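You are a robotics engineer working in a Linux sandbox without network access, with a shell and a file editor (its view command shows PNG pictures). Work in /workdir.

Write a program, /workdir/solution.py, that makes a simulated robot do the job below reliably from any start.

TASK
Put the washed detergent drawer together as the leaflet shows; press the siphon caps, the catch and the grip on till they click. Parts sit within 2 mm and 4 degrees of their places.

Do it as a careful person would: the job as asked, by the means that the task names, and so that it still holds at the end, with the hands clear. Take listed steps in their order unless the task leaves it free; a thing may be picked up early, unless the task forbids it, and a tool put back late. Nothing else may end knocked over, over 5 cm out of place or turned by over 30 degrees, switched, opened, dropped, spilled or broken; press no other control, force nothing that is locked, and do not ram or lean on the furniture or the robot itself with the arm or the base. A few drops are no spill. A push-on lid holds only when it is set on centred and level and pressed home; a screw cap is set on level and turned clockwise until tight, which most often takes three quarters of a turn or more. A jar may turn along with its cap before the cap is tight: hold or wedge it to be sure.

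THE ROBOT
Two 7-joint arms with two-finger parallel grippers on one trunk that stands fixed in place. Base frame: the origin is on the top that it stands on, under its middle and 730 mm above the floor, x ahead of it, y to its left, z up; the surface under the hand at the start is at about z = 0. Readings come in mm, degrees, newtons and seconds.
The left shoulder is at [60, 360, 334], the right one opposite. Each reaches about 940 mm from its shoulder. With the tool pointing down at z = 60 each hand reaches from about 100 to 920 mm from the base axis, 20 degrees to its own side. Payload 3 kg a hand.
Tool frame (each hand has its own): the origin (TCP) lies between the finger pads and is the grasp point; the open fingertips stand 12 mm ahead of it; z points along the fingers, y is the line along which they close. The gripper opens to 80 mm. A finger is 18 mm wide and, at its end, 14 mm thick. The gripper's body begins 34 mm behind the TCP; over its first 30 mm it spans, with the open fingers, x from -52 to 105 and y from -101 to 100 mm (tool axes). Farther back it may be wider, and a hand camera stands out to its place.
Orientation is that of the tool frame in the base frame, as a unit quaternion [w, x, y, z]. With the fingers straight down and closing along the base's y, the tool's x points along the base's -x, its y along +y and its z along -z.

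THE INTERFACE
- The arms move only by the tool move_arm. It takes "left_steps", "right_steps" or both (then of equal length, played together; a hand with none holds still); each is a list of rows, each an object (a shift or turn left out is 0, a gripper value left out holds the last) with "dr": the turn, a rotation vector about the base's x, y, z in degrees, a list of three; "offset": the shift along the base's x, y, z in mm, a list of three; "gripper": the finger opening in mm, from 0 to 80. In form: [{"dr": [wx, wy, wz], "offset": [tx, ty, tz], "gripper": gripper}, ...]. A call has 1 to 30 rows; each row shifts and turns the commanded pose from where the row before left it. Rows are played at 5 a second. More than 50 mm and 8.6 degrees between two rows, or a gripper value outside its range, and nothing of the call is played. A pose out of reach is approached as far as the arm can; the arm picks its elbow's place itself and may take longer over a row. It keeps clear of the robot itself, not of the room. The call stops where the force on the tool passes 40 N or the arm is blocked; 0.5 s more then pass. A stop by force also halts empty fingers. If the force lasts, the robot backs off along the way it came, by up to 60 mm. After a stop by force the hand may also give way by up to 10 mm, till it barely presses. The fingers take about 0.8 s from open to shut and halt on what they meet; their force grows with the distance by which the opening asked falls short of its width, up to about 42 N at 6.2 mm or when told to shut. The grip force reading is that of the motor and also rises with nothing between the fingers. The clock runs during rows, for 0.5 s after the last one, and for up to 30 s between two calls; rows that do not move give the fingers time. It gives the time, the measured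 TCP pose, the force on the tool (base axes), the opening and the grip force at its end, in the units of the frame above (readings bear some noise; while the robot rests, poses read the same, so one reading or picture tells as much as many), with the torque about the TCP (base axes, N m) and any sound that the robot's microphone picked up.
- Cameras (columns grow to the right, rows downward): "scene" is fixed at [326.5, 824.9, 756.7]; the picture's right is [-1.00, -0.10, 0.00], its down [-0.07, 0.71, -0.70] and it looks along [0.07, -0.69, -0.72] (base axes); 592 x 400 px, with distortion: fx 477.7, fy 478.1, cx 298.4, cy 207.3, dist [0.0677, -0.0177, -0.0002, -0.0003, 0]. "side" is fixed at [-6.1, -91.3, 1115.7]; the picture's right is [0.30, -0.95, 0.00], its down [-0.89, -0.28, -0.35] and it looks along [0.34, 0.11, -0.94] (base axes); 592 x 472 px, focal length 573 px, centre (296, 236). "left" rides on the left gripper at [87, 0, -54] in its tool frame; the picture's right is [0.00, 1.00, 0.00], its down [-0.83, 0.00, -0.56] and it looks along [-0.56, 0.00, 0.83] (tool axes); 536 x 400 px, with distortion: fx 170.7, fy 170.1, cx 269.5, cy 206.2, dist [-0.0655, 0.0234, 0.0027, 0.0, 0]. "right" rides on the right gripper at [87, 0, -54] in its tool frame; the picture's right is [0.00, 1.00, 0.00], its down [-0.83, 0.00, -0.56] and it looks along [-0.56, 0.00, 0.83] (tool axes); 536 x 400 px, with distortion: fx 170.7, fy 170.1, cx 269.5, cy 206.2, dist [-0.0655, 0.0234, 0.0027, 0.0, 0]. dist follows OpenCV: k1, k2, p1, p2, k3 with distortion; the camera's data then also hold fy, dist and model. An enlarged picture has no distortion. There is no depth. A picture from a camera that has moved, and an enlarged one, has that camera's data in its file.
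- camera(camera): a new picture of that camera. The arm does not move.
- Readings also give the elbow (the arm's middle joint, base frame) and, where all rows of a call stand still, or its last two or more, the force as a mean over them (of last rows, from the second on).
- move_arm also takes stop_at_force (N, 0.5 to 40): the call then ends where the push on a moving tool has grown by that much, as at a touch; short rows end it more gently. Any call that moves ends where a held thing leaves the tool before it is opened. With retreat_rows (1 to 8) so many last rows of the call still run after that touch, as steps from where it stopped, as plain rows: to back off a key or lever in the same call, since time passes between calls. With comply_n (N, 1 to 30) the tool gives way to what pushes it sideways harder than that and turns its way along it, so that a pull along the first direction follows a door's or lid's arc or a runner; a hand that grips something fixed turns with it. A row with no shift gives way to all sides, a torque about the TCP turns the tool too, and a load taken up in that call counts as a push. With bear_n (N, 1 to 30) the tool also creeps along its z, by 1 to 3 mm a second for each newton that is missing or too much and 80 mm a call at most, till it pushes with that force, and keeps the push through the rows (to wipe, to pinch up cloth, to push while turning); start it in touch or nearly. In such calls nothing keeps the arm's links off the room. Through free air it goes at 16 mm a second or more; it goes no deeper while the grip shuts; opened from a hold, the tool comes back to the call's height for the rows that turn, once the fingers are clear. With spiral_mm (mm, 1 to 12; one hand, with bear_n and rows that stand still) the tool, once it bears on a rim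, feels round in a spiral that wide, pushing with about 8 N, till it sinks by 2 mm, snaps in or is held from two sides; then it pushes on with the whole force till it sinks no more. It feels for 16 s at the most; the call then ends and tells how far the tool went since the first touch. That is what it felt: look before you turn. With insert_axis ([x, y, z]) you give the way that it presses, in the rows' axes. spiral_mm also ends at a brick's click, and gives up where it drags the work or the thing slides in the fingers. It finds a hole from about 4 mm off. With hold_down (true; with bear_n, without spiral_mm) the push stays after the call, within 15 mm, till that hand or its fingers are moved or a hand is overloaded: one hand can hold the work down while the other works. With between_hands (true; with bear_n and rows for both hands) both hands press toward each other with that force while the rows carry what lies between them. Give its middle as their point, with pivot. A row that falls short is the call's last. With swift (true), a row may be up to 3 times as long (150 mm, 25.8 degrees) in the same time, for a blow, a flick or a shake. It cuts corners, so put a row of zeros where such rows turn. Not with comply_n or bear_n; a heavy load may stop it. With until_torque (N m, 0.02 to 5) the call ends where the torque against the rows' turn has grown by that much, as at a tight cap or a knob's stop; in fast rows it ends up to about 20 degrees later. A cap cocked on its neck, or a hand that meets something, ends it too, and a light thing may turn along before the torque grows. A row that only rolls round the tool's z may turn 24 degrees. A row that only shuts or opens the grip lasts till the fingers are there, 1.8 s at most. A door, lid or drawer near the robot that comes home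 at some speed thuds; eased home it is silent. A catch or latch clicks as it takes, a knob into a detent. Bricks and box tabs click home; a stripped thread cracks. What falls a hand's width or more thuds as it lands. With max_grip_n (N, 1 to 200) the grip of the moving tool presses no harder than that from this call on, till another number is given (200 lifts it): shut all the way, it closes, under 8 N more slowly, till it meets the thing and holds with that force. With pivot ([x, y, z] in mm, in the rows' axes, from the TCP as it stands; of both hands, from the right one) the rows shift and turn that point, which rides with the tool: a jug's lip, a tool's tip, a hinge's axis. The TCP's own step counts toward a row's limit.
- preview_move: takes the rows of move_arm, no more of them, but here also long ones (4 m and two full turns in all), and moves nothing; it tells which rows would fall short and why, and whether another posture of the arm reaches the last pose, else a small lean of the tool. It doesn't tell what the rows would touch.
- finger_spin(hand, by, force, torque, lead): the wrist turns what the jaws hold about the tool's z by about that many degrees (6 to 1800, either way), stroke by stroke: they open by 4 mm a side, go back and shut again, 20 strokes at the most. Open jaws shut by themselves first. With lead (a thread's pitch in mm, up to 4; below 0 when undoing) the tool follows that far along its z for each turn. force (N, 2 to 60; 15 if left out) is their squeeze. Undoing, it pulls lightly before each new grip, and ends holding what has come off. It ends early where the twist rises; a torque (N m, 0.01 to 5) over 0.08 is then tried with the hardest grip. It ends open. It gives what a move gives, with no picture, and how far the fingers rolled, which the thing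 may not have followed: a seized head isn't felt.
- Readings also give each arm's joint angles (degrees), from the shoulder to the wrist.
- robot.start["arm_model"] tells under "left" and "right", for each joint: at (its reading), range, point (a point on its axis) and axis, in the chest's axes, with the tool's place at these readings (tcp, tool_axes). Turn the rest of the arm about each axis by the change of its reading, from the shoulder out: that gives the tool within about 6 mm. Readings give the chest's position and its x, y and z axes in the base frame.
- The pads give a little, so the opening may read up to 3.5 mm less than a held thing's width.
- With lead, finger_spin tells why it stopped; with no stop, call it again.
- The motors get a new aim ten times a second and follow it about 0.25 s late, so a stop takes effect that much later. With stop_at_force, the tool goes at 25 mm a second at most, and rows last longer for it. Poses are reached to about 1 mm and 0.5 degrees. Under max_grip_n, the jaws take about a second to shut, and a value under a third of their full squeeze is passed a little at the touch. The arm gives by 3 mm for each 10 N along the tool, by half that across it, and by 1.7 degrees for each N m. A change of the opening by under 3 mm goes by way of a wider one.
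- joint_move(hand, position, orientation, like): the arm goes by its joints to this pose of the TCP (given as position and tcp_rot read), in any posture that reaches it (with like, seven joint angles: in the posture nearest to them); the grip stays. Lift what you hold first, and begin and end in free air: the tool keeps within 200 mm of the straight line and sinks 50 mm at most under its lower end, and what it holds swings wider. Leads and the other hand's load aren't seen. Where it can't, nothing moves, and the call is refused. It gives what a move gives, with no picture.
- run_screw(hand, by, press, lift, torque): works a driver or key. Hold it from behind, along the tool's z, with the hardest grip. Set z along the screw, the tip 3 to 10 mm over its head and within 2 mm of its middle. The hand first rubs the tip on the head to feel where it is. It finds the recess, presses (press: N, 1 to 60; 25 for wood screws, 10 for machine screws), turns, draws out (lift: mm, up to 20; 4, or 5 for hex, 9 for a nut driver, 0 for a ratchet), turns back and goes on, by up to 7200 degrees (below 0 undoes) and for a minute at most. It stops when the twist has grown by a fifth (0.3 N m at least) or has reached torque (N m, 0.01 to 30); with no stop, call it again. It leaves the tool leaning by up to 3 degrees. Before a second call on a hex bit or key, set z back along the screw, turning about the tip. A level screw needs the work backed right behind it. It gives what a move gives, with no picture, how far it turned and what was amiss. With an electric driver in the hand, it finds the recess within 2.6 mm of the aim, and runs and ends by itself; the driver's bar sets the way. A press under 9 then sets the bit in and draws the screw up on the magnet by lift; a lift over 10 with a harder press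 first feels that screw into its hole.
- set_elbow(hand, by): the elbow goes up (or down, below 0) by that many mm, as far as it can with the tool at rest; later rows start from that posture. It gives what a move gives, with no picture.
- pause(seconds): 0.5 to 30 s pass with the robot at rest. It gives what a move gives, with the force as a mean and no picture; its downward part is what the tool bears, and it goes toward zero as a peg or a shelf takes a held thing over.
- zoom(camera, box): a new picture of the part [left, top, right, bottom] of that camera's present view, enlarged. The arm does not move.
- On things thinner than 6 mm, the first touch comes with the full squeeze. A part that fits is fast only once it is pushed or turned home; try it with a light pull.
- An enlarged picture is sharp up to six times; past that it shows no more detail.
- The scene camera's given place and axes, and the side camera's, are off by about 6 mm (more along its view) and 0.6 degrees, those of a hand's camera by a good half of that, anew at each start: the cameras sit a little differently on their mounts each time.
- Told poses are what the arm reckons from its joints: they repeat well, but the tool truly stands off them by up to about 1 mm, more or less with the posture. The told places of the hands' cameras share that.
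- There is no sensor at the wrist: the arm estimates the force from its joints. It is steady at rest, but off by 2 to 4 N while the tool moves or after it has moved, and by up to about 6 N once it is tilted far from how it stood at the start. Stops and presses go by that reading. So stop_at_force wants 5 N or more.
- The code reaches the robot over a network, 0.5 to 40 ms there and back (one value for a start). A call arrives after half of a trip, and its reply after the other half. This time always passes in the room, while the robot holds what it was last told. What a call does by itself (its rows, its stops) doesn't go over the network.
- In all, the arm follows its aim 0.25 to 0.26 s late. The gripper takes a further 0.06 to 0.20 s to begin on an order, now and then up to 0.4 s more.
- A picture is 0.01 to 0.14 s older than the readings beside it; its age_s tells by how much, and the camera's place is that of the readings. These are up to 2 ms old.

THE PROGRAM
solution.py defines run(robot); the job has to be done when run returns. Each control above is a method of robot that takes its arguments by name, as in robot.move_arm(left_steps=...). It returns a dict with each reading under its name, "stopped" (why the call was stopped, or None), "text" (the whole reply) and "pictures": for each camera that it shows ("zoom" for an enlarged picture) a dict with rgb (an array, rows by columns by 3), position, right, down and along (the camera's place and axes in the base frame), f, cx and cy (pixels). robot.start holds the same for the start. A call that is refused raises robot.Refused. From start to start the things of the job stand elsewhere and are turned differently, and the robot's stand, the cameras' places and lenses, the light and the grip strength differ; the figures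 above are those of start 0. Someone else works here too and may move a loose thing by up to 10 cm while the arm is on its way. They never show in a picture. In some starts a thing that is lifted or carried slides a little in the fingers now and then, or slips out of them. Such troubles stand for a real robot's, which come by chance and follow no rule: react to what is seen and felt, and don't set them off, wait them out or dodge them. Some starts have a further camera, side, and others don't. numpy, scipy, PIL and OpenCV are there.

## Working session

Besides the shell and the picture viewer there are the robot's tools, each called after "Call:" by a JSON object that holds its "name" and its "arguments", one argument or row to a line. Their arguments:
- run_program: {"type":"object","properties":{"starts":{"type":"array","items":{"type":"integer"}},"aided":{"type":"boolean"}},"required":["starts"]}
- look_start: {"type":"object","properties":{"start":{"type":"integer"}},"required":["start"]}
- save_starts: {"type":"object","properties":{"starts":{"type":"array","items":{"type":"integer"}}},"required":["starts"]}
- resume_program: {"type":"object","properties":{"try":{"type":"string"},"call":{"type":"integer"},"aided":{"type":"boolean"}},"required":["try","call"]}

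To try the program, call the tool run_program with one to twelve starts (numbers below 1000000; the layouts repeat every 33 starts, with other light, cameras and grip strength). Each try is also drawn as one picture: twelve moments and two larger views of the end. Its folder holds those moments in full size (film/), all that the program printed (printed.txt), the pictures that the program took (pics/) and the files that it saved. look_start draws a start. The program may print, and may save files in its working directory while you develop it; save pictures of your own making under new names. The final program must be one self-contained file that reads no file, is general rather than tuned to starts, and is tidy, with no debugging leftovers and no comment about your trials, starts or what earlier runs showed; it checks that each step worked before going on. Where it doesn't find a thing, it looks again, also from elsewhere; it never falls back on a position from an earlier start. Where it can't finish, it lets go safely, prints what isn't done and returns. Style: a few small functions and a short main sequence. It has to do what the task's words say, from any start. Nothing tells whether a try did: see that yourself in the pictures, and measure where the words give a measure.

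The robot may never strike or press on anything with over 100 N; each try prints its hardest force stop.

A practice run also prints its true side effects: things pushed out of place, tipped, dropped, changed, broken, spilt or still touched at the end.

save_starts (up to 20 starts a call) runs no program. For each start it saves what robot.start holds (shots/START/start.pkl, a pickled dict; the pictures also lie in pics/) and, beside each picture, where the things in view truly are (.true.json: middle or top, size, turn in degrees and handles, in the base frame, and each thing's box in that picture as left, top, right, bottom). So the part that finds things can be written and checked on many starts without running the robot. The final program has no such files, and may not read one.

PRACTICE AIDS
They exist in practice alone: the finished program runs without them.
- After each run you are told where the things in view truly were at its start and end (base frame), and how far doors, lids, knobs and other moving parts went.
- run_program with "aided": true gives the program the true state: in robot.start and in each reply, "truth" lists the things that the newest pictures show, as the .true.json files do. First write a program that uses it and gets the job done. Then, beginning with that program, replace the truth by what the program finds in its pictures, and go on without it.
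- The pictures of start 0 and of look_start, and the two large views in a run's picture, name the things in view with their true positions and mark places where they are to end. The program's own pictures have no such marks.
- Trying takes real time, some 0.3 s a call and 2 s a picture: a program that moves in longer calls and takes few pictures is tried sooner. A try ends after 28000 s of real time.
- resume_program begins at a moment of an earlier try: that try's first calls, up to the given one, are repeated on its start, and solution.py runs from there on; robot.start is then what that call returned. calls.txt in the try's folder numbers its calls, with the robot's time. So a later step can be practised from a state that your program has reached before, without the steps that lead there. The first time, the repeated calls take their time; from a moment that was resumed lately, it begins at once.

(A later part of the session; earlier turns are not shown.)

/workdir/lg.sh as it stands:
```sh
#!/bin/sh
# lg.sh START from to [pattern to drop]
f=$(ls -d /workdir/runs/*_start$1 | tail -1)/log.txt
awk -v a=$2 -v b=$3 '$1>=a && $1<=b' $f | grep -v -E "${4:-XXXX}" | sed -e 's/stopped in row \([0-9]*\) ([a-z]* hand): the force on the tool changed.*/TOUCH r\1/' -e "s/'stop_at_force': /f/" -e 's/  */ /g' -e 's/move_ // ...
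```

Call:
{"name": "run_program", "arguments": {
  "starts": [566888,406346,132613,47974,4305,51399,150137,989199,191757,646996,743558,234668]
}}

```text
start 566888: the program ran to its end; ended at 288 s after 143 calls; force stops 0; side effects: none; picture: runs/026_start566888/film.png
truly, at the start (base frame, mm): detergent drawer body middle [388.0, -8.0, 28.0], turned -82.0 degrees; long divider middle [176.0, 101.0, 26.0], turned -135.0 degrees; short divider middle [348.0, 325.0, 29.0], turned -90.0 degrees; liquid gate middle [288.0, 325.0, 37.0], turned -90.0 degrees; filling cover middle [287.0, -374.0, 11.0], turned -2.0 degrees; front panel middle [589.0, -224.0, 41.0], turned 5.0 degrees; siphon cap middle [253.0, -90.0, 20.0], turned 159.0 degrees; siphon cap middle [422.0, -288.0, 20.0], turned -121.0 degrees; pull grip middle [164.0, -145.0, 8.0], turned 79.0 degrees; release catch middle [331.0, -267.0, 15.0], turned 26.0 degrees; leaflet middle [638.0, 128.0, 133.0], turned -80.0 degrees
truly, at the end (base frame, mm): detergent drawer body middle [389.0, -8.0, 28.0], turned -82.0 degrees; long divider middle [390.0, 6.0, 30.0], turned -82.0 degrees; short divider middle [423.0, 11.0, 27.0], turned -173.0 degrees; liquid gate middle [360.0, -48.0, 35.0], turned -172.0 degrees; filling cover middle [287.0, -374.0, 11.0], turned -2.0 degrees; front panel middle [589.0, -224.0, 41.0], turned 5.0 degrees; siphon cap middle [253.0, -90.0, 20.0], turned 159.0 degrees; siphon cap middle [422.0, -288.0, 20.0], turned -121.0 degrees; pull grip middle [164.0, -145.0, 8.0], turned 79.0 degrees; release catch middle [331.0, -267.0, 15.0], turned 26.0 degrees; leaflet middle [638.0, 128.0, 133.0], turned -80.0 degrees
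143 the liquid gate slipped out of the fingers
ange(7)):     # a part that sticks is let go, so that it can right itself
           ~~~^^^^^^^^^^^^^^^^^^^^^^^^^^^^^^^^
  File "solution.py", line 1723, in <genexpr>
    if not any(is_fast(arm) for _ in range(7)):     # a part that sticks is let go, so that it can right itself
               ~~~~~~~^^^^^
  File "solution.py", line 1564, in is_fast
    if gap(placed(bench.poses[arm.held][None], arm.held.shape.blocks), bench.assembly()) > 5:
                  ~~~~~~~~~~~^^^^^^^^^^
KeyError: None

real 1065 cpu 156

start 406346: the program ran to its end; ended at 1134 s after 355 calls; force stops 0; side effects: none; picture: runs/026_start406346/film.png
truly, at the start (base frame, mm): detergent drawer body middle [315.0, 26.0, 28.0], turned 3.0 degrees; long divider middle [273.0, 198.0, 32.0], turned -173.0 degrees; short divider middle [348.0, 275.0, 29.0], turned -90.0 degrees; liquid gate middle [288.0, 275.0, 37.0], turned -90.0 degrees; filling cover middle [320.0, -366.0, 11.0], turned -91.0 degrees; front panel middle [599.0, -323.0, 41.0], turned -90.0 degrees; siphon cap middle [216.0, -258.0, 20.0], turned -156.0 degrees; siphon cap middle [421.0, -247.0, 20.0], turned 85.0 degrees; pull grip middle [145.0, -180.0, 8.0], turned -94.0 degrees; release catch middle [170.0, -354.0, 15.0], turned 113.0 degrees; leaflet middle [655.0, 4.0, 133.0], turned -89.0 degrees
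truly, at the end (base frame, mm): detergent drawer body middle [316.0, 27.0, 28.0], turned 3.0 degrees; long divider middle [302.0, 29.0, 30.0], turned 3.0 degrees; short divider middle [300.0, 62.0, 27.0], turned -87.0 degrees; liquid gate middle [354.0, -4.0, 35.0], turned -87.0 degrees; filling cover middle [300.0, 62.0, 62.0], turned 4.0 degrees; front panel middle [562.0, -312.0, 11.0], turned 75.0 degrees; siphon cap middle [240.0, 60.0, 27.0], turned -77.0 degrees; siphon cap middle [360.0, 67.0, 27.0], turned 50.0 degrees; pull grip middle [158.0, -276.0, 8.0], turned -144.0 degrees; release catch middle [170.0, -354.0, 15.0], turned 113.0 degrees
286 no hand gets at the release catch or its seat
344 no hand gets at the release catch or its seat
347 no hand gets at the release catch or its seat
Stopped: no hand gets at the release catch or its seat. Not fitted: release catch, front panel, pull grip
real 3744 cpu 1827

start 132613: the program ran to its end; ended at 789 s after 363 calls; force stops 1, the hardest at 40 N; side effects: none; picture: runs/026_start132613/film.png
truly, at the start (base frame, mm): detergent drawer body middle [153.0, 74.0, 28.0], turned 94.0 degrees; long divider middle [453.0, 232.0, 14.0], turned -56.0 degrees; short divider middle [348.0, 225.0, 29.0], turned -90.0 degrees; liquid gate middle [288.0, 225.0, 37.0], turned -90.0 degrees; filling cover middle [329.0, -593.0, 11.0], turned -94.0 degrees; front panel middle [461.0, -521.0, 41.0], turned 12.0 degrees; siphon cap middle [274.0, -414.0, 20.0], turned -80.0 degrees; siphon cap middle [278.0, -125.0, 20.0], turned 4.0 degrees; pull grip middle [314.0, -302.0, 8.0], turned 5.0 degrees; release catch middle [317.0, -190.0, 15.0], turned 162.0 degrees; leaflet middle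 [578.0, -153.0, 133.0], turned -81.0 degrees
truly, at the end (base frame, mm): detergent drawer body middle [170.0, 85.0, 28.0], turned 95.0 degrees; long divider middle [169.0, 72.0, 30.0], turned 95.0 degrees; short divider middle [136.0, 68.0, 27.0], turned -174.0 degrees; liquid gate middle [200.0, 125.0, 35.0], turned 5.0 degrees; filling cover middle [135.0, 67.0, 62.0], turned 95.0 degrees; front panel middle [183.0, -55.0, 42.0], turned 95.0 degrees; siphon cap middle [140.0, 8.0, 27.0], turned -129.0 degrees; siphon cap middle [129.0, 128.0, 27.0], turned 101.0 degrees; pull grip middle [184.0, -64.0, 84.0], turned 96.0 degrees; release catch middle [159.0, 208.0, 45.0], turned 95.0 degrees
real 2022 cpu 342

start 47974: the program ran to its end; ended at 843 s after 399 calls; force stops 0; side effects: none; picture: runs/026_start47974/film.png
truly, at the start (base frame, mm): detergent drawer body middle [227.0, -62.0, 28.0], turned -19.0 degrees; long divider middle [491.0, 333.0, 29.0], turned 174.0 degrees; short divider middle [348.0, 325.0, 29.0], turned -90.0 degrees; liquid gate middle [288.0, 325.0, 37.0], turned -90.0 degrees; filling cover middle [351.0, -369.0, 11.0], turned -91.0 degrees; front panel middle [483.0, -399.0, 41.0], turned -71.0 degrees; siphon cap middle [264.0, -274.0, 20.0], turned 96.0 degrees; siphon cap middle [195.0, -225.0, 20.0], turned 60.0 degrees; pull grip middle [438.0, 38.0, 8.0], turned 155.0 degrees; release catch middle [210.0, -436.0, 15.0], turned -71.0 degrees; leaflet middle [612.0, -22.0, 133.0], turned -85.0 degrees
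truly, at the end (base frame, mm): detergent drawer body middle [242.0, -74.0, 28.0], turned -31.0 degrees; long divider middle [231.0, -64.0, 30.0], turned -31.0 degrees; short divider middle [248.0, -36.0, 27.0], turned -121.0 degrees; liquid gate middle [256.0, -121.0, 35.0], turned -121.0 degrees; filling cover middle [249.0, -36.0, 62.0], turned 149.0 degrees; front panel middle [121.0, -1.0, 42.0], turned -31.0 degrees; siphon cap middle [197.0, -4.0, 27.0], turned 163.0 degrees; siphon cap middle [300.0, -66.0, 27.0], turned -144.0 degrees; pull grip middle [114.0, 3.0, 84.0], turned -31.0 degrees; release catch middle [347.0, -137.0, 45.0], turned -31.0 degrees
172 the blue siphon cap is not where it was
real 2175 cpu 398

start 4305: the program ran to its end; ended at 701 s after 340 calls; force stops 0; side effects: none; picture: runs/026_start4305/film.png
truly, at the start (base frame, mm): detergent drawer body middle [277.0, 150.0, 28.0], turned 85.0 degrees; long divider middle [501.0, 439.0, 29.0], turned -27.0 degrees; short divider middle [348.0, 425.0, 29.0], turned -90.0 degrees; liquid gate middle [288.0, 425.0, 37.0], turned -90.0 degrees; filling cover middle [330.0, -339.0, 11.0], turned 67.0 degrees; front panel middle [547.0, -182.0, 41.0], turned 70.0 degrees; siphon cap middle [148.0, -160.0, 20.0], turned -35.0 degrees; siphon cap middle [445.0, -73.0, 20.0], turned -122.0 degrees; pull grip middle [319.0, -151.0, 8.0], turned 83.0 degrees; release catch middle [217.0, -246.0, 15.0], turned -102.0 degrees; leaflet middle [638.0, 132.0, 133.0], turned -98.0 degrees
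truly, at the end (base frame, mm): detergent drawer body middle [279.0, 153.0, 28.0], turned 84.0 degrees; long divider middle [275.0, 140.0, 30.0], turned 84.0 degrees; short divider middle [242.0, 144.0, 27.0], turned 174.0 degrees; liquid gate middle [316.0, 185.0, 35.0], turned -6.0 degrees; filling cover middle [242.0, 143.0, 62.0], turned 83.0 degrees; front panel middle [264.0, 13.0, 42.0], turned 84.0 degrees; siphon cap middle [234.0, 84.0, 27.0], turned 107.0 degrees; siphon cap middle [248.0, 203.0, 27.0], turned -91.0 degrees; pull grip middle [263.0, 5.0, 84.0], turned 83.0 degrees; release catch middle [293.0, 275.0, 45.0], turned 83.0 degrees
real 1868 cpu 301

start 51399: the program ran to its end; ended at 795 s after 382 calls; force stops 0; side effects: none; picture: runs/026_start51399/film.png
truly, at the start (base frame, mm): detergent drawer body middle [407.0, 126.0, 28.0], turned -96.0 degrees; long divider middle [170.0, 341.0, 26.0], turned 76.0 degrees; short divider middle [348.0, 425.0, 29.0], turned -90.0 degrees; liquid gate middle [288.0, 425.0, 37.0], turned -90.0 degrees; filling cover middle [305.0, -185.0, 11.0], turned -98.0 degrees; front panel middle [504.0, -283.0, 41.0], turned -109.0 degrees; siphon cap middle [266.0, 186.0, 20.0], turned -29.0 degrees; siphon cap middle [251.0, 32.0, 20.0], turned -23.0 degrees; pull grip middle [160.0, -157.0, 8.0], turned -106.0 degrees; release catch middle [402.0, -71.0, 15.0], turned 139.0 degrees; leaflet middle [647.0, 63.0, 133.0], turned -84.0 degrees
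truly, at the end (base frame, mm): detergent drawer body middle [410.0, 125.0, 28.0], turned -96.0 degrees; long divider middle [414.0, 138.0, 30.0], turned -96.0 degrees; short divider middle [447.0, 136.0, 27.0], turned -5.0 degrees; liquid gate middle [374.0, 92.0, 35.0], turned -6.0 degrees; filling cover middle [448.0, 136.0, 62.0], turned -96.0 degrees; front panel middle [424.0, 266.0, 42.0], turned -96.0 degrees; siphon cap middle [454.0, 195.0, 27.0], turned -45.0 degrees; siphon cap middle [443.0, 76.0, 27.0], turned -74.0 degrees; pull grip middle [425.0, 274.0, 84.0], turned -96.0 degrees; release catch middle [398.0, 3.0, 45.0], turned -95.0 degrees
328 the pull grip did not go home
350 the pull grip did not go home
real 1960 cpu 279

start 150137: the program ran to its end; ended at 785 s after 371 calls; force stops 0; side effects: none; picture: runs/026_start150137/film.png
truly, at the start (base frame, mm): detergent drawer body middle [248.0, 90.0, 28.0], turned 18.0 degrees; long divider middle [447.0, 383.0, 26.0], turned 106.0 degrees; short divider middle [348.0, 325.0, 29.0], turned -90.0 degrees; liquid gate middle [288.0, 325.0, 37.0], turned -90.0 degrees; filling cover middle [256.0, -181.0, 11.0], turned -169.0 degrees; front panel middle [433.0, -349.0, 41.0], turned 88.0 degrees; siphon cap middle [436.0, 39.0, 20.0], turned 62.0 degrees; siphon cap middle [220.0, -76.0, 20.0], turned 90.0 degrees; pull grip middle [464.0, -238.0, 8.0], turned 14.0 degrees; release catch middle [198.0, -386.0, 15.0], turned 130.0 degrees; leaflet middle [629.0, -18.0, 133.0], turned -94.0 degrees
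truly, at the end (base frame, mm): detergent drawer body middle [246.0, 92.0, 28.0], turned 18.0 degrees; long divider middle [232.0, 90.0, 30.0], turned 18.0 degrees; short divider middle [221.0, 122.0, 27.0], turned -71.0 degrees; liquid gate middle [291.0, 72.0, 35.0], turned -72.0 degrees; filling cover middle [221.0, 122.0, 62.0], turned -162.0 degrees; front panel middle [112.0, 48.0, 43.0], turned 18.0 degrees; siphon cap middle [164.0, 104.0, 27.0], turned 154.0 degrees; siphon cap middle [278.0, 141.0, 27.0], turned 105.0 degrees; pull grip middle [105.0, 45.0, 84.0], turned 18.0 degrees; release catch middle [363.0, 130.0, 45.0], turned 18.0 degrees
real 1969 cpu 322

start 989199: the program ran to its end; ended at 812 s after 406 calls; force stops 0; side effects: none; picture: runs/026_start989199/film.png
truly, at the start (base frame, mm): detergent drawer body middle [390.0, -234.0, 28.0], turned -94.0 degrees; long divider middle [248.0, -17.0, 26.0], turned 166.0 degrees; short divider middle [348.0, 125.0, 29.0], turned -90.0 degrees; liquid gate middle [288.0, 125.0, 37.0], turned -90.0 degrees; filling cover middle [164.0, -636.0, 11.0], turned 19.0 degrees; front panel middle [583.0, -528.0, 41.0], turned -39.0 degrees; siphon cap middle [400.0, -570.0, 20.0], turned -16.0 degrees; siphon cap middle [318.0, -414.0, 20.0], turned -92.0 degrees; pull grip middle [214.0, -165.0, 8.0], turned 24.0 degrees; release catch middle [296.0, -494.0, 15.0], turned -24.0 degrees; leaflet middle [638.0, -177.0, 133.0], turned -92.0 degrees
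truly, at the end (base frame, mm): detergent drawer body middle [393.0, -239.0, 28.0], turned -95.0 degrees; long divider middle [398.0, -225.0, 30.0], turned -95.0 degrees; short divider middle [431.0, -228.0, 27.0], turned 176.0 degrees; liquid gate middle [358.0, -272.0, 35.0], turned -5.0 degrees; filling cover middle [430.0, -227.0, 62.0], turned 85.0 degrees; front panel middle [404.0, -98.0, 43.0], turned -95.0 degrees; siphon cap middle [436.0, -168.0, 27.0], turned 46.0 degrees; siphon cap middle [427.0, -287.0, 27.0], turned 172.0 degrees; pull grip middle [405.0, -91.0, 84.0], turned -94.0 degrees; release catch middle [384.0, -361.0, 45.0], turned -95.0 degrees
242 the filling cover is not where it was
382 the pull grip does not sit right
real 1963 cpu 310

start 191757: the program ran to its end; ended at 590 s after 301 calls; force stops 0; side effects: none; picture: runs/026_start191757/film.png
truly, at the start (base frame, mm): detergent drawer body middle [315.0, 17.0, 28.0], turned -170.0 degrees; long divider middle [512.0, 365.0, 26.0], turned -44.0 degrees; short divider middle [348.0, 275.0, 29.0], turned -90.0 degrees; liquid gate middle [288.0, 275.0, 37.0], turned -90.0 degrees; filling cover middle [316.0, -397.0, 11.0], turned -60.0 degrees; front panel middle [261.0, -204.0, 41.0], turned 75.0 degrees; siphon cap middle [433.0, -268.0, 20.0], turned 15.0 degrees; siphon cap middle [608.0, -388.0, 20.0], turned -174.0 degrees; pull grip middle [308.0, -129.0, 8.0], turned 97.0 degrees; release catch middle [405.0, -152.0, 15.0], turned -168.0 degrees; leaflet middle [635.0, -94.0, 133.0], turned -86.0 degrees
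truly, at the end (base frame, mm): detergent drawer body middle [314.0, 15.0, 28.0], turned -170.0 degrees; long divider middle [328.0, 15.0, 30.0], turned -170.0 degrees; short divider middle [334.0, -18.0, 27.0], turned -80.0 degrees; liquid gate middle [272.0, 41.0, 35.0], turned -80.0 degrees; filling cover middle [333.0, -17.0, 62.0], turned 10.0 degrees; front panel middle [452.0, 40.0, 43.0], turned -170.0 degrees; siphon cap middle [393.0, -9.0, 27.0], turned -34.0 degrees; siphon cap middle [275.0, -30.0, 27.0], turned -129.0 degrees; pull grip middle [460.0, 41.0, 84.0], turned -170.0 degrees; release catch middle [193.0, -7.0, 45.0], turned -170.0 degrees
real 1677 cpu 248

start 646996: the program ran to its end; ended at 631 s after 326 calls; force stops 0; side effects: none; picture: runs/026_start646996/film.png
truly, at the start (base frame, mm): detergent drawer body middle [345.0, 51.0, 28.0], turned -87.0 degrees; long divider middle [178.0, 9.0, 26.0], turned -76.0 degrees; short divider middle [348.0, 325.0, 29.0], turned -90.0 degrees; liquid gate middle [288.0, 325.0, 37.0], turned -90.0 degrees; filling cover middle [336.0, -278.0, 11.0], turned -95.0 degrees; front panel middle [495.0, -352.0, 41.0], turned 23.0 degrees; siphon cap middle [255.0, -194.0, 20.0], turned -92.0 degrees; siphon cap middle [212.0, -210.0, 20.0], turned -102.0 degrees; pull grip middle [439.0, -169.0, 8.0], turned 4.0 degrees; release catch middle [249.0, -330.0, 15.0], turned -130.0 degrees; leaflet middle [613.0, 109.0, 133.0], turned -100.0 degrees
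truly, at the end (base frame, mm): detergent drawer body middle [347.0, 52.0, 28.0], turned -87.0 degrees; long divider middle [349.0, 66.0, 30.0], turned -87.0 degrees; short divider middle [383.0, 68.0, 27.0], turned -177.0 degrees; liquid gate middle [317.0, 14.0, 35.0], turned -177.0 degrees; filling cover middle [382.0, 68.0, 62.0], turned -87.0 degrees; front panel middle [340.0, 193.0, 42.0], turned -87.0 degrees; siphon cap middle [380.0, 128.0, 27.0], turned -83.0 degrees; siphon cap middle [387.0, 8.0, 27.0], turned -102.0 degrees; pull grip middle [339.0, 201.0, 84.0], turned -87.0 degrees; release catch middle [354.0, -71.0, 45.0], turned -86.0 degrees
real 1645 cpu 236

start 743558: the program ran to its end; ended at 738 s after 362 calls; force stops 0; side effects: none; picture: runs/026_start743558/film.png
truly, at the start (base frame, mm): detergent drawer body middle [163.0, 55.0, 28.0], turned -100.0 degrees; long divider middle [463.0, 134.0, 26.0], turned 87.0 degrees; short divider middle [348.0, 225.0, 29.0], turned -90.0 degrees; liquid gate middle [288.0, 225.0, 37.0], turned -90.0 degrees; filling cover middle [211.0, -560.0, 11.0], turned 10.0 degrees; front panel middle [413.0, -106.0, 41.0], turned -179.0 degrees; siphon cap middle [284.0, -202.0, 20.0], turned 133.0 degrees; siphon cap middle [176.0, -178.0, 20.0], turned 77.0 degrees; pull grip middle [417.0, -264.0, 8.0], turned 72.0 degrees; release catch middle [495.0, -484.0, 15.0], turned 24.0 degrees; leaflet middle [629.0, 6.0, 133.0], turned -80.0 degrees
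truly, at the end (base frame, mm): detergent drawer body middle [164.0, 57.0, 28.0], turned -88.0 degrees; long divider middle [167.0, 70.0, 30.0], turned -88.0 degrees; short divider middle [200.0, 71.0, 27.0], turned 2.0 degrees; liquid gate middle [132.0, 20.0, 35.0], turned -178.0 degrees; filling cover middle [200.0, 72.0, 62.0], turned 92.0 degrees; front panel middle [160.0, 198.0, 42.0], turned -88.0 degrees; siphon cap middle [199.0, 132.0, 27.0], turned -66.0 degrees; siphon cap middle [203.0, 12.0, 27.0], turned 53.0 degrees; pull grip middle [160.0, 206.0, 84.0], turned -87.0 degrees; release catch middle [168.0, -66.0, 45.0], turned -88.0 degrees
real 1898 cpu 307

start 234668: the program ran to its end; ended at 637 s after 327 calls; force stops 0; side effects: none; picture: runs/026_start234668/film.png
truly, at the start (base frame, mm): detergent drawer body middle [264.0, 41.0, 28.0], turned -174.0 degrees; long divider middle [200.0, 374.0, 26.0], turned -61.0 degrees; short divider middle [348.0, 425.0, 29.0], turned -90.0 degrees; liquid gate middle [288.0, 425.0, 37.0], turned -90.0 degrees; filling cover middle [179.0, -140.0, 11.0], turned -14.0 degrees; front panel middle [410.0, -340.0, 41.0], turned -158.0 degrees; siphon cap middle [509.0, -74.0, 20.0], turned -53.0 degrees; siphon cap middle [644.0, -169.0, 20.0], turned 67.0 degrees; pull grip middle [474.0, -166.0, 8.0], turned 54.0 degrees; release catch middle [280.0, -281.0, 15.0], turned 146.0 degrees; leaflet middle [590.0, 199.0, 133.0], turned -93.0 degrees
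truly, at the end (base frame, mm): detergent drawer body middle [262.0, 40.0, 28.0], turned -174.0 degrees; long divider middle [276.0, 39.0, 30.0], turned -174.0 degrees; short divider middle [279.0, 6.0, 27.0], turned -84.0 degrees; liquid gate middle [223.0, 70.0, 35.0], turned -84.0 degrees; filling cover middle [279.0, 6.0, 62.0], turned 5.0 degrees; front panel middle [402.0, 55.0, 42.0], turned -174.0 degrees; siphon cap middle [339.0, 11.0, 27.0], turned -39.0 degrees; siphon cap middle [219.0, -1.0, 27.0], turned -17.0 degrees; pull grip middle [410.0, 55.0, 84.0], turned -175.0 degrees; release catch middle [139.0, 28.0, 45.0], turned -174.0 degrees
134 the liquid gate slipped out of the fingers
real 1725 cpu 250
```

```bash
cd /workdir; ./lg.sh 566888 136 143 'joint|camera|zoom| fit ' 150 | head -12; echo; ./lg.sh 406346 262 360 'joint|camera|zoom|approach|release' 130 | sed 's/head pan.*\]//' | awk '!/ fit /' | grep -v "> next_move\|> inspect" | head -60; grep "fit.*release catch" runs/026_start406346/log.txt | awk '$1>255 && $1<290' | grep -E "match 0\.[4-9]" | sed 's/  */ /g' | tail -4
```

```text
 138 279 < aim right cpu 2 
 139 279 approach r 3 [ -0.2 0.4 -12.5] {f12} -> [361.7, -48.5, 128.7] F [0.9, 1.2, 1.4] w 3.4 
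 140 281 approach r 2 [-0.3 0. -8.7] {f12} -> [361.1, -48.7, 120.4] F [0.8, 0.1, 2.1] w 3.4 
 141 282 approach r 2 [ 0.3 0.2 -7.4] {f12} -> [361.1, -48.6, 112.5] F [-0.7, 0.6, 1.7] w 3.4 
 141 283 > press_home right
 142 283 press_home r 28 [ 0. 0. -60.5] {f8} -> [361.2, -48.3, 78.6] F [0.8, -1.2, 1.6] w 0.0 TOUCH r17
 143 287 press_home r 1 [0 0 0] -> [361.2, -48.4, 78.5] F [0.2, -0.5, 2.0] w 80.0 
 143 288 < FAILED press_home right : the liquid gate slipped out of the fingers
 143 288 Traceback (most recent call last):

 270 639 < look_around cpu 2 
 270 639 > search front panel
 270 639 < search front panel cpu 20 [ 551.2 -349.7 11. ] yaw -46.8 tilt 90.0
 286 704 < inspect front panel cpu 27 True
 298 788 < inspect pull grip cpu 11 True
 298 788 > pick left
 302 801 grab l 1 [0 0 0] -> [192.7, -183.6, 76.3] F [-1.0, 1.0, 0.4] w 52.9 
 306 807 grab l 1 [0 0 0] -> [188.4, -182.6, 16.3] F [-0.6, 0.2, 0.3] w 36.1 
 307 808 pick l 4 [ 0. 0. 33.] -> [188.2, -182.3, 48.7] F [-0.7, -0.3, -1.2] w 36.1 
 307 810 < pick left cpu 0 
 310 832 go r pause {'seconds': 0.5} -> [321.4, -359.8, 659.2] F [0.1, -0.2, -1.3] w 80.0 
 311 833 go l 1 [0 0 0] -> [229.4, -279.6, 73.2] F [-0.6, -0.3, 0.7] w 80.0 
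 318 876 < inspect pull grip cpu 9 False
 318 876 > look_around
 335 909 < look_around cpu 2 
 335 909 > search pull grip
 335 909 < search pull grip cpu 20 [ 158.3 -276.6 -1.2] yaw -145.8 tilt 0.0
 344 973 < inspect pull grip cpu 40 True
 289 737 fit 417 view 68 release catch match 0.49 moved [ 0.4 0.3 -1.2 -0. -0.1 0.1] [ 171.2 -356.1 -1.2] yaw 112.9 tilt 0.1
 289 737 fit 441 view 68 release catch match 0.49 moved [ 0. 0. -1.2 -0. -0.1 -0.1] [ 171.3 -356.1 -1.2] yaw 112.8 tilt 0.1
 289 737 fit 465 view 68 release catch match 0.47 moved [ 0.1 0.5 -0.9 -0. -0.1 0. ] [ 171.3 -355.6 -0.9] yaw 112.8 tilt 0.1
```

```bash
cd /workdir; sed -n '/^# -* choosing\|^# -* plan/,/^def landings/p' solution.py | head -120; grep -h "release catch" runs/021_start1007/log.txt | grep -v " fit " | head; grep -A12 "< inspect release catch" runs/021_start1007/log.txt | grep -E "pick|approach|fit" | sed 's/  */ /g' | cut -c1-140 | tail -6
```

```text
# ---------------------------------------------------------------- planning the moves

TIGHT_SLACK, RELEASE_SLACK, WIDE_SLACK, HOVER = 6, 10, 26, 60


def cheapest(plans, enough):
    """The cheapest of the first few plans that can be carried out. A plan is a cost and what to do."""
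    return min(islice((plan for plan in plans if plan[0] < np.inf), enough), key=COST, default=NO_PLAN)


@cache
def grasps(thing):
    """All the ways to hold a thing."""
    found = {}
    for (point, closing, width, back, shaky), flip, lean in product(thing.pinches, (0, 180), range(0, 360, 15)):
        tool, approach = shift(*point), ACROSS if closing @ UP else -UP
        tool[:3, :3] = np.column_stack([np.cross(closing, approach), closing, approach])
        tool = tool @ turn(Z, flip) @ turn(Y, lean) @ shift(z=-back)
        if gap(placed(tool[None], PALM + finger_blocks(width + 3)), thing.shape.blocks) > 0.3:
            unsteadiness = norm((point - thing.shape.middle)[:2]) / 40 + back / 7 + shaky
            for pose in inv(turn(Z, thing.alike) @ tool):
                found.setdefault(tuple(pose.round(3).ravel()), Grasp(thing, pose, width, unsteadiness))
    return list(found.values())


def handy(bench, options, pose, slack_=None):
    """The grasps that leave the hand room with their thing at this pose, each with its awkwardness, best first."""
    if not options:
        return []
    tools = pose @ inv([grasp.pose for grasp in options])
    hands = np.array([placed(tool, PALM + finger_blocks(grasp.opening(slack_))) for tool, grasp in zip(tools, options)])
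    free, above = gap(hands, bench.obstacles(options[0].thing)[1:], 12), gap(hands, TABLE, 1)
    costs = (180 - tilt_of(tools)) / 10 + (12 - free) ** 2 / 40 + [grasp.unsteadiness for grasp in options]
    return [(costs[i], options[i]) for i in np.argsort(costs) if free[i] > 1 and above[i] > 0.5]


def lift_height(bench, thing, pose):
    """How far the thing has to rise from a pose to be clear of what is around it."""
    heights = np.arange(0, 90, 2)
    lifted = placed(np.array([shift(z=height) @ pose for height in heights]), thing.shape.blocks)
    return heights[gap(lifted, bench.obstacles(thing, LEAFLET)) < 6].max(initial=0) + 2


def reach_to_pick(arm, grasp, pose):
    tool = pose @ inv(grasp.pose)
    stroke = [tool @ shift(z=-HOVER), tool @ shift(z=-HOVER / 2), shift(z=30) @ tool, tool]
    return arm.reach(stroke, arm.bench.obstacles(grasp.thing), grasp.opening())


def reach_to_put(arm, grasp, pose):
    bench, thing, tool = arm.bench, grasp.thing, pose @ inv(grasp.pose)
    room = arm.folding(tool) < 9 and handy(bench, [grasp], pose, RELEASE_SLACK)
    if not room or room_along(bench, thing, pose[None], BODY, *bench.fitted) < 3:
        return NO_PLAN
    height = lift_height(bench, thing, pose) + 25
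    stroke = [shift(z=height) @ tool, shift(z=HOVER) @ tool, shift(z=HOVER / 2) @ tool, tool]
    cost, joints = arm.reach(stroke, bench.obstacles(thing), grasp.opening(RELEASE_SLACK))
    return cost + room[0][0], joints


def via_seat(arm, grasp):
    """Plans to put a held thing into its seat."""
    def plan(seat):
        cost, joints = reach_to_put(arm, grasp, arm.bench.poses[BODY] @ seat)
        return cost, partial(insert, arm, joints, seat)
    return cheapest(map(plan, grasp.thing.seat @ turn(Z, grasp.thing.alike)), 6) if grasp.tries < 3 else NO_PLAN


def seating_grasps(bench, thing, limit=np.inf):
    """The arms and grasps with which the thing can be put into its seat, at a cost under the limit."""
    seat = bench.poses[BODY] @ thing.seat
    options = product(handy(bench, grasps(thing), seat, RELEASE_SLACK), bench.arms)
    return ((arm, grasp) for (_, grasp), arm in options if reach_to_put(arm, grasp, seat)[0] < limit)


def free_spots(bench, thing):
    """A few places on the table with much room around them, and not by the part whose turn it is; best first."""
    places, spots = grid(bench.area + [(0, 130), (-130, -130)], 0, 25).reshape(-1, 3), []
    places = places[places[:, X] > 190]
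    reserved = [ball(*bench.poses[bench.wanted][:3, 3], 150)] if thing is not bench.wanted else []
    taken = np.vstack([bench.surroundings(thing), *reserved])
    room = gap(np.array([[ball(*place, 0)] for place in places]), taken, 170)
    for place in places[np.argsort(norm(places - (400, 0, 0), axis=1) / 5 - room)]:
        if len(spots) < 8 and all(norm(place - other) > 100 for other in spots):
            spots.append(place)
    return spots


@cache
def landings(grasp):
  44    92 > search release catch
  44    92 < search release catch cpu 14 [ 167.4 -355.8    0.2] yaw 91.5 tilt 0.0
 234   452 > assemble release catch
 234   452 > next_move release catch
 234   452 > inspect release catch
 242   476 < inspect release catch cpu 27 True
 250   522 < next_move release catch cpu 86 
 259   551 > next_move release catch
 259   551 < next_move release catch cpu 17 
 278   601 > next_move release catch
 369 922 fit 812 view 85 release catch match 0.48 moved [ 0.5 1.9 -0.7 -0.2 0.1 0.3] [ 231.8 -344.6 -0.7] yaw 47.5 tilt 0.2
 371 924 approach l move_ 6 [ -2.9 -3.5 -29.4] {'stop_at_force': 12} -> [238.9, -338.6, 44.2] F [-0.1, 0.8, 2.3] w 41.9 
 372 925 approach l move_ 4 [ -3.3 -3.9 -17.5] {'stop_at_force': 12} -> [235.4, -342.7, 27.2] F [-0.1, 1.6, 1.5] w 41.9 
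 373 926 approach l move_ 3 [ -1.9 -2.2 -12.1] {'stop_at_force': 12} -> [234.3, -344.9, 15.2] F [-0.3, 0.7, 2.8] w 41.9 
 375 929 pick l move_ 4 [ 0. 0. 33.] -> [234.2, -345.5, 47.6] F [-0.8, 0.0, -0.3] w 25.6 
 375 930 < pick left cpu 0 
```

```bash
cd /workdir; grep -n "assemble release" runs/026_start406346/log.txt | head -1; ./lg.sh 406346 228 262 'camera|zoom' 190 | sed 's/head pan.*\]//' | awk '!/ fit /' | grep -v "> next_move\|> inspect" | tail -32; grep "next_move" runs/026_start406346/log.txt | awk '$1>225' | grep "<" | sed 's/  */ /g' | cut -c1-70; ./lg.sh 406346 308 309 'camera|zoom' 190
```

```text
389: 215   432 > assemble release catch
 231 515 grab r 1 [0 0 0] -> [548.1, -321.8, 120.3] F [0.2, -1.0, -1.8] w 38.0 
 232 517 approach r 7 [ 16.3 -0.9 -25.3] {f12} -> [563.6, -322.4, 94.7] F [-0.2, 0.1, -1.1] w 38.0 
 233 519 approach r 4 [ 9.8 -0.3 -15.3] {f12} -> [574.0, -322.6, 79.6] F [-0.4, -0.2, -0.2] w 38.0 
 234 520 approach r 3 [ 5.4 -0.1 -10.6] {f12} -> [578.6, -322.6, 69.6] F [-0.3, -0.4, -0.7] w 38.0 
 235 522 grab r 1 [0 0 0] -> [578.8, -322.6, 69.3] F [-0.5, -0.2, -1.0] w 21.8 
 236 523 pick r 4 [ 0. 0. 31.] -> [578.6, -323.1, 100.4] F [-0.4, 0.4, -3.0] w 21.8 
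 236 524 < pick right cpu 0 
 236 524 < next_move release catch cpu 22 
 237 524 go r joint -> [515.9, -361.4, 144.0] F [-0.7, 0.1, -0.1] w 0.0 stopped (right hand): the held thing left the tool; the commanded pose is now the measured one
 238 549 go r pause {'seconds': 0.5} -> [516.0, -361.4, 143.3] F [-0.6, -0.1, 0.1] w 0.0 
 239 550 go r 1 [0 0 0] -> [516.0, -361.4, 143.3] F [-0.6, -0.1, 0.0] w 80.0 
 240 551 go r joint -> [534.6, -382.1, 405.6] F [-0.1, 0.9, -2.5] w 80.0 
 241 554 go r joint -> [320.9, -359.8, 659.1] F [1.3, 0.0, -1.1] w 80.0 
 242 556 go l joint -> [504.5, 18.9, 414.2] F [-0.9, 1.5, 0.5] w 79.8 
 243 558 go l joint -> [184.0, -245.3, 129.0] F [-1.1, 0.0, 0.3] w 79.8 
 244 560 < inspect release catch cpu 14 True
 245 560 go l joint -> [508.4, 23.1, 415.0] F [0.5, 0.6, 0.4] w 79.8 
 246 593 go l joint -> [321.9, 360.2, 658.9] F [-0.7, 0.7, 0.9] w 79.8 
 247 595 go r joint -> [511.5, -351.6, 415.4] F [0.1, -0.7, -0.6] w 80.0 
 248 597 go r joint -> [490.3, -376.9, 163.2] F [-0.2, 1.2, 0.3] w 80.0 
 250 599 go r joint -> [528.6, -373.0, 162.2] F [-0.2, 1.0, -0.3] w 80.0 
 251 604 go r joint -> [557.9, -374.3, 163.9] F [1.3, -0.1, -0.1] w 80.0 
 252 606 < inspect front panel cpu 5 False
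 252 606 > look_around
 253 606 go r joint -> [596.0, -490.7, 163.3] F [0.3, 0.1, -0.2] w 80.0 
 255 610 go r joint -> [538.7, -409.6, 453.9] F [1.0, -0.1, 0.6] w 80.0 
 256 613 go r joint -> [321.0, -359.4, 658.7] F [0.4, -0.2, -0.8] w 80.0 
 257 616 go l joint -> [569.2, 93.4, 461.6] F [0.0, 2.0, 0.0] w 79.8 
 258 618 go l joint -> [413.7, -231.5, 163.6] F [-1.3, -0.1, -0.9] w 79.8 
 260 620 go l joint -> [570.2, 95.8, 462.5] F [-0.9, 0.7, 0.0] w 79.8 
 261 622 go l joint -> [321.4, 359.6, 659.3] F [0.3, 0.6, 0.0] w 79.8 
 262 624 go r joint -> [493.7, -354.2, 422.2] F [0.6, 0.9, 0.0] w 80.0 
 227 494 < next_move release catch cpu 87 
 236 524 < next_move release catch cpu 22 
 286 704 < FAILED next_move release catch : no hand gets at the releas
 298 788 < next_move release catch cpu 64 
 307 810 < next_move release catch cpu 19 
 344 973 < FAILED next_move release catch : no hand gets at the releas
 347 1006 < FAILED next_move release catch : no hand gets at the relea
 349 1037 < FAILED next_move release catch : no hand gets at the relea
 351 1068 < FAILED next_move release catch : no hand gets at the relea
 353 1099 < FAILED next_move release catch : no hand gets at the relea
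 308 810 go l joint -> [226.8, -165.1, 76.8] F [-0.6, -1.1, -0.7] w 36.1 
 309 830 go l joint -> [229.3, -279.7, 73.1] F [0.1, -0.1, 1.6] w 0.0 stopped (left hand): the held thing left the tool; the commanded pose is now the measured one
```

View /workdir/runs/026_start406346/film.png

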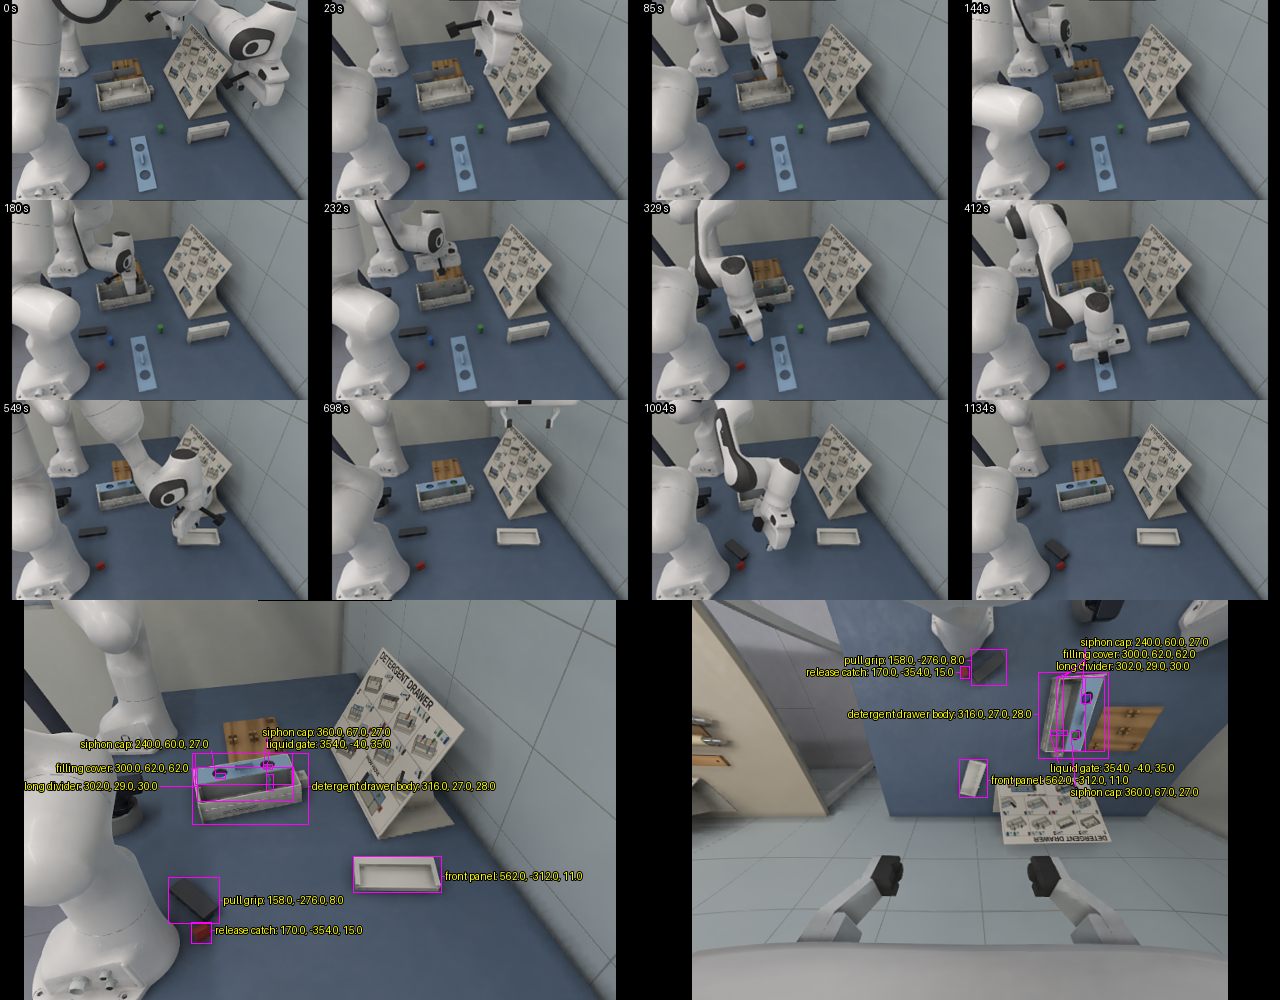

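```bash
cd /workdir; grep -h "passed its limit" runs/026_*/log.txt | sed 's/  */ /g' | cut -c1-130; ./lg.sh 989199 372 406 'joint|camera|zoom|approach|release|next_move|grab|go ' 170 | sed 's/head pan.*\]//' | awk '!/ fit / || /drawer/' | cut -c1-125 | head -26; echo; ./lg.sh 51399 310 382 'joint|camera|zoom|approach|release|next_move|grab|go |is_fast|feel_' 170 | sed 's/head pan.*\]//' | grep -v "> \|< aim" | cut -c1-118 | head -36
```

```text
 322 705 press_home r move_ 28 [ 0. 0. -62.5] {'stop_at_force': 8} -> [201.7, -53.7, 69.9] F [-0.1, 1.2, -2.8] w 21.7 stops so far
 374 764 > aim left
 376 764 fit 430 view 81 drawer body match 0.50 moved [ 0.4 1.3 0. -0.1 -0.2 -0.1] [ 393.2 -224.1 0. ] yaw -94.7 tilt 0.2
 376 764 < aim left cpu 1 
 379 767 > press_home left
 380 767 press_home l 9 [ 0. 0. -17.2] {f8} -> [405.3, -90.1, 92.4] F [-0.6, -0.3, 0.3] w 36.3 heard: snap TOUCH r9
 380 770 left over [ 0.5 -0.1 -0.1 -0.2 -0.1 -0. ]
 380 770 < press_home left cpu 0 
 382 773 < FAILED insert left : the pull grip does not sit right
 382 773 > inspect pull grip
 384 775 < inspect pull grip cpu 5 True
 384 775 > pick left
 392 791 is_fast l 5 [ 0. 0. 10.] {f12} -> [405.4, -89.7, 99.9] F [-0.8, -0.1, -1.0] w 36.3 
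 393 792 fit 449 view 84 drawer body match 0.46 moved [-0.3 -0. -4.1 0.1 0.1 0.1] [ 393. -224.2 -0.1] yaw -94.6 tilt 0.1
 394 792 pick l 4 [ 0. 0. 31.] -> [406.0, -90.0, 131.5] F [-0.4, 0.8, -1.6] w 36.3 
 394 794 < pick left cpu 1 
 394 794 > insert left
 395 796 > aim left
 397 796 fit 451 view 86 drawer body match 0.49 moved [ 0.6 0.4 0.3 -0.1 -0.2 -0.1] [ 393.8 -223.7 0.3] yaw -94.8 tilt 0.2
 397 796 < aim left cpu 1 
 400 800 > press_home left
 401 800 press_home l 9 [ 0. 0. -16.5] {f8} -> [406.0, -90.0, 90.2] F [-1.7, -0.8, 1.0] w 36.3 TOUCH r9
 401 802 left over [ 0.1 -0.3 0.2 0.1 -0.1 -0. ]
 401 802 < press_home left cpu 0 
 403 805 < insert left cpu 1 
 403 805 < assemble pull grip cpu 25 

 314 660 < pick left cpu 0 
 317 664 fit 220 view 71 pull grip match 0.44 moved [-0.1 0.1 -0.8 0. 1.2 -0.2] [424.3 277. 112.7] yaw -95.6 tilt 1.0
 318 664 fit 221 view 72 drawer body match 0.52 moved [ 0.1 -1.5 -0.1 0.1 0.2 -0.2] [411.4 140.2 -0.1] yaw -95.7 tilt 
 318 664 fit 222 view 71 pull grip match 0.44 moved [-0.2 0.4 -0.7 0. 1.2 -0.2] [424.3 277. 112.7] yaw -95.6 tilt 1.1
 330 694 fit 223 view 73 drawer body match 0.37 moved [ 0.2 1.8 -3.6 -0.3 -0.1 0.1] [411.6 141.9 0.3] yaw -95.6 tilt 0
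 333 698 fit 224 view 74 pull grip match 0.44 moved [-0.5 0. 0. 0.1 0.2 0.1] [425.6 275.3 114.4] yaw -95.6 tilt 0.1
 337 703 fit 225 view 76 drawer body match 0.51 moved [-1.3 0.2 -0.1 0.2 -0. 0.4] [410.1 140.3 -0.1] yaw -95.3 tilt 0.
 340 707 fit 226 view 77 drawer body match 0.46 moved [ 1.1 0.3 0.2 0.1 0.2 -0.4] [411.2 140.5 0.2] yaw -95.7 tilt 0.2
 352 739 fit 227 view 78 drawer body match 0.41 moved [-0.1 0.7 -4.4 -0.2 0.3 0.1] [411. 141.1 -0.2] yaw -95.6 tilt 0.
 355 743 fit 228 view 79 pull grip match 0.43 moved [-0.6 0.4 1.2 0.2 1. -0.5] [425.6 275.9 116.1] yaw -96.5 tilt 1.2
 359 748 fit 229 view 81 drawer body match 0.51 moved [-1.1 -0.1 -0.1 0.2 -0.1 0.4] [410.2 140.4 -0.1] yaw -95.4 tilt 
 364 754 fit 230 view 83 drawer body match 0.49 moved [ 0.4 -0.1 -0.2 0.1 0.2 -0.5] [410.5 140.1 -0.2] yaw -95.8 tilt 
 368 760 fit 231 view 84 drawer body match 0.46 moved [ 0.7 0.3 -0.1 0.1 0.2 0.1] [411.3 140.4 -0.1] yaw -95.7 tilt 0.
 376 784 left over [ 0.2 -1.3 -1.5 -0.4 -0.2 -0.5]
 376 784 < press_home left cpu 0 
 378 787 < insert left cpu 7 
 378 787 < assemble pull grip cpu 30 
```

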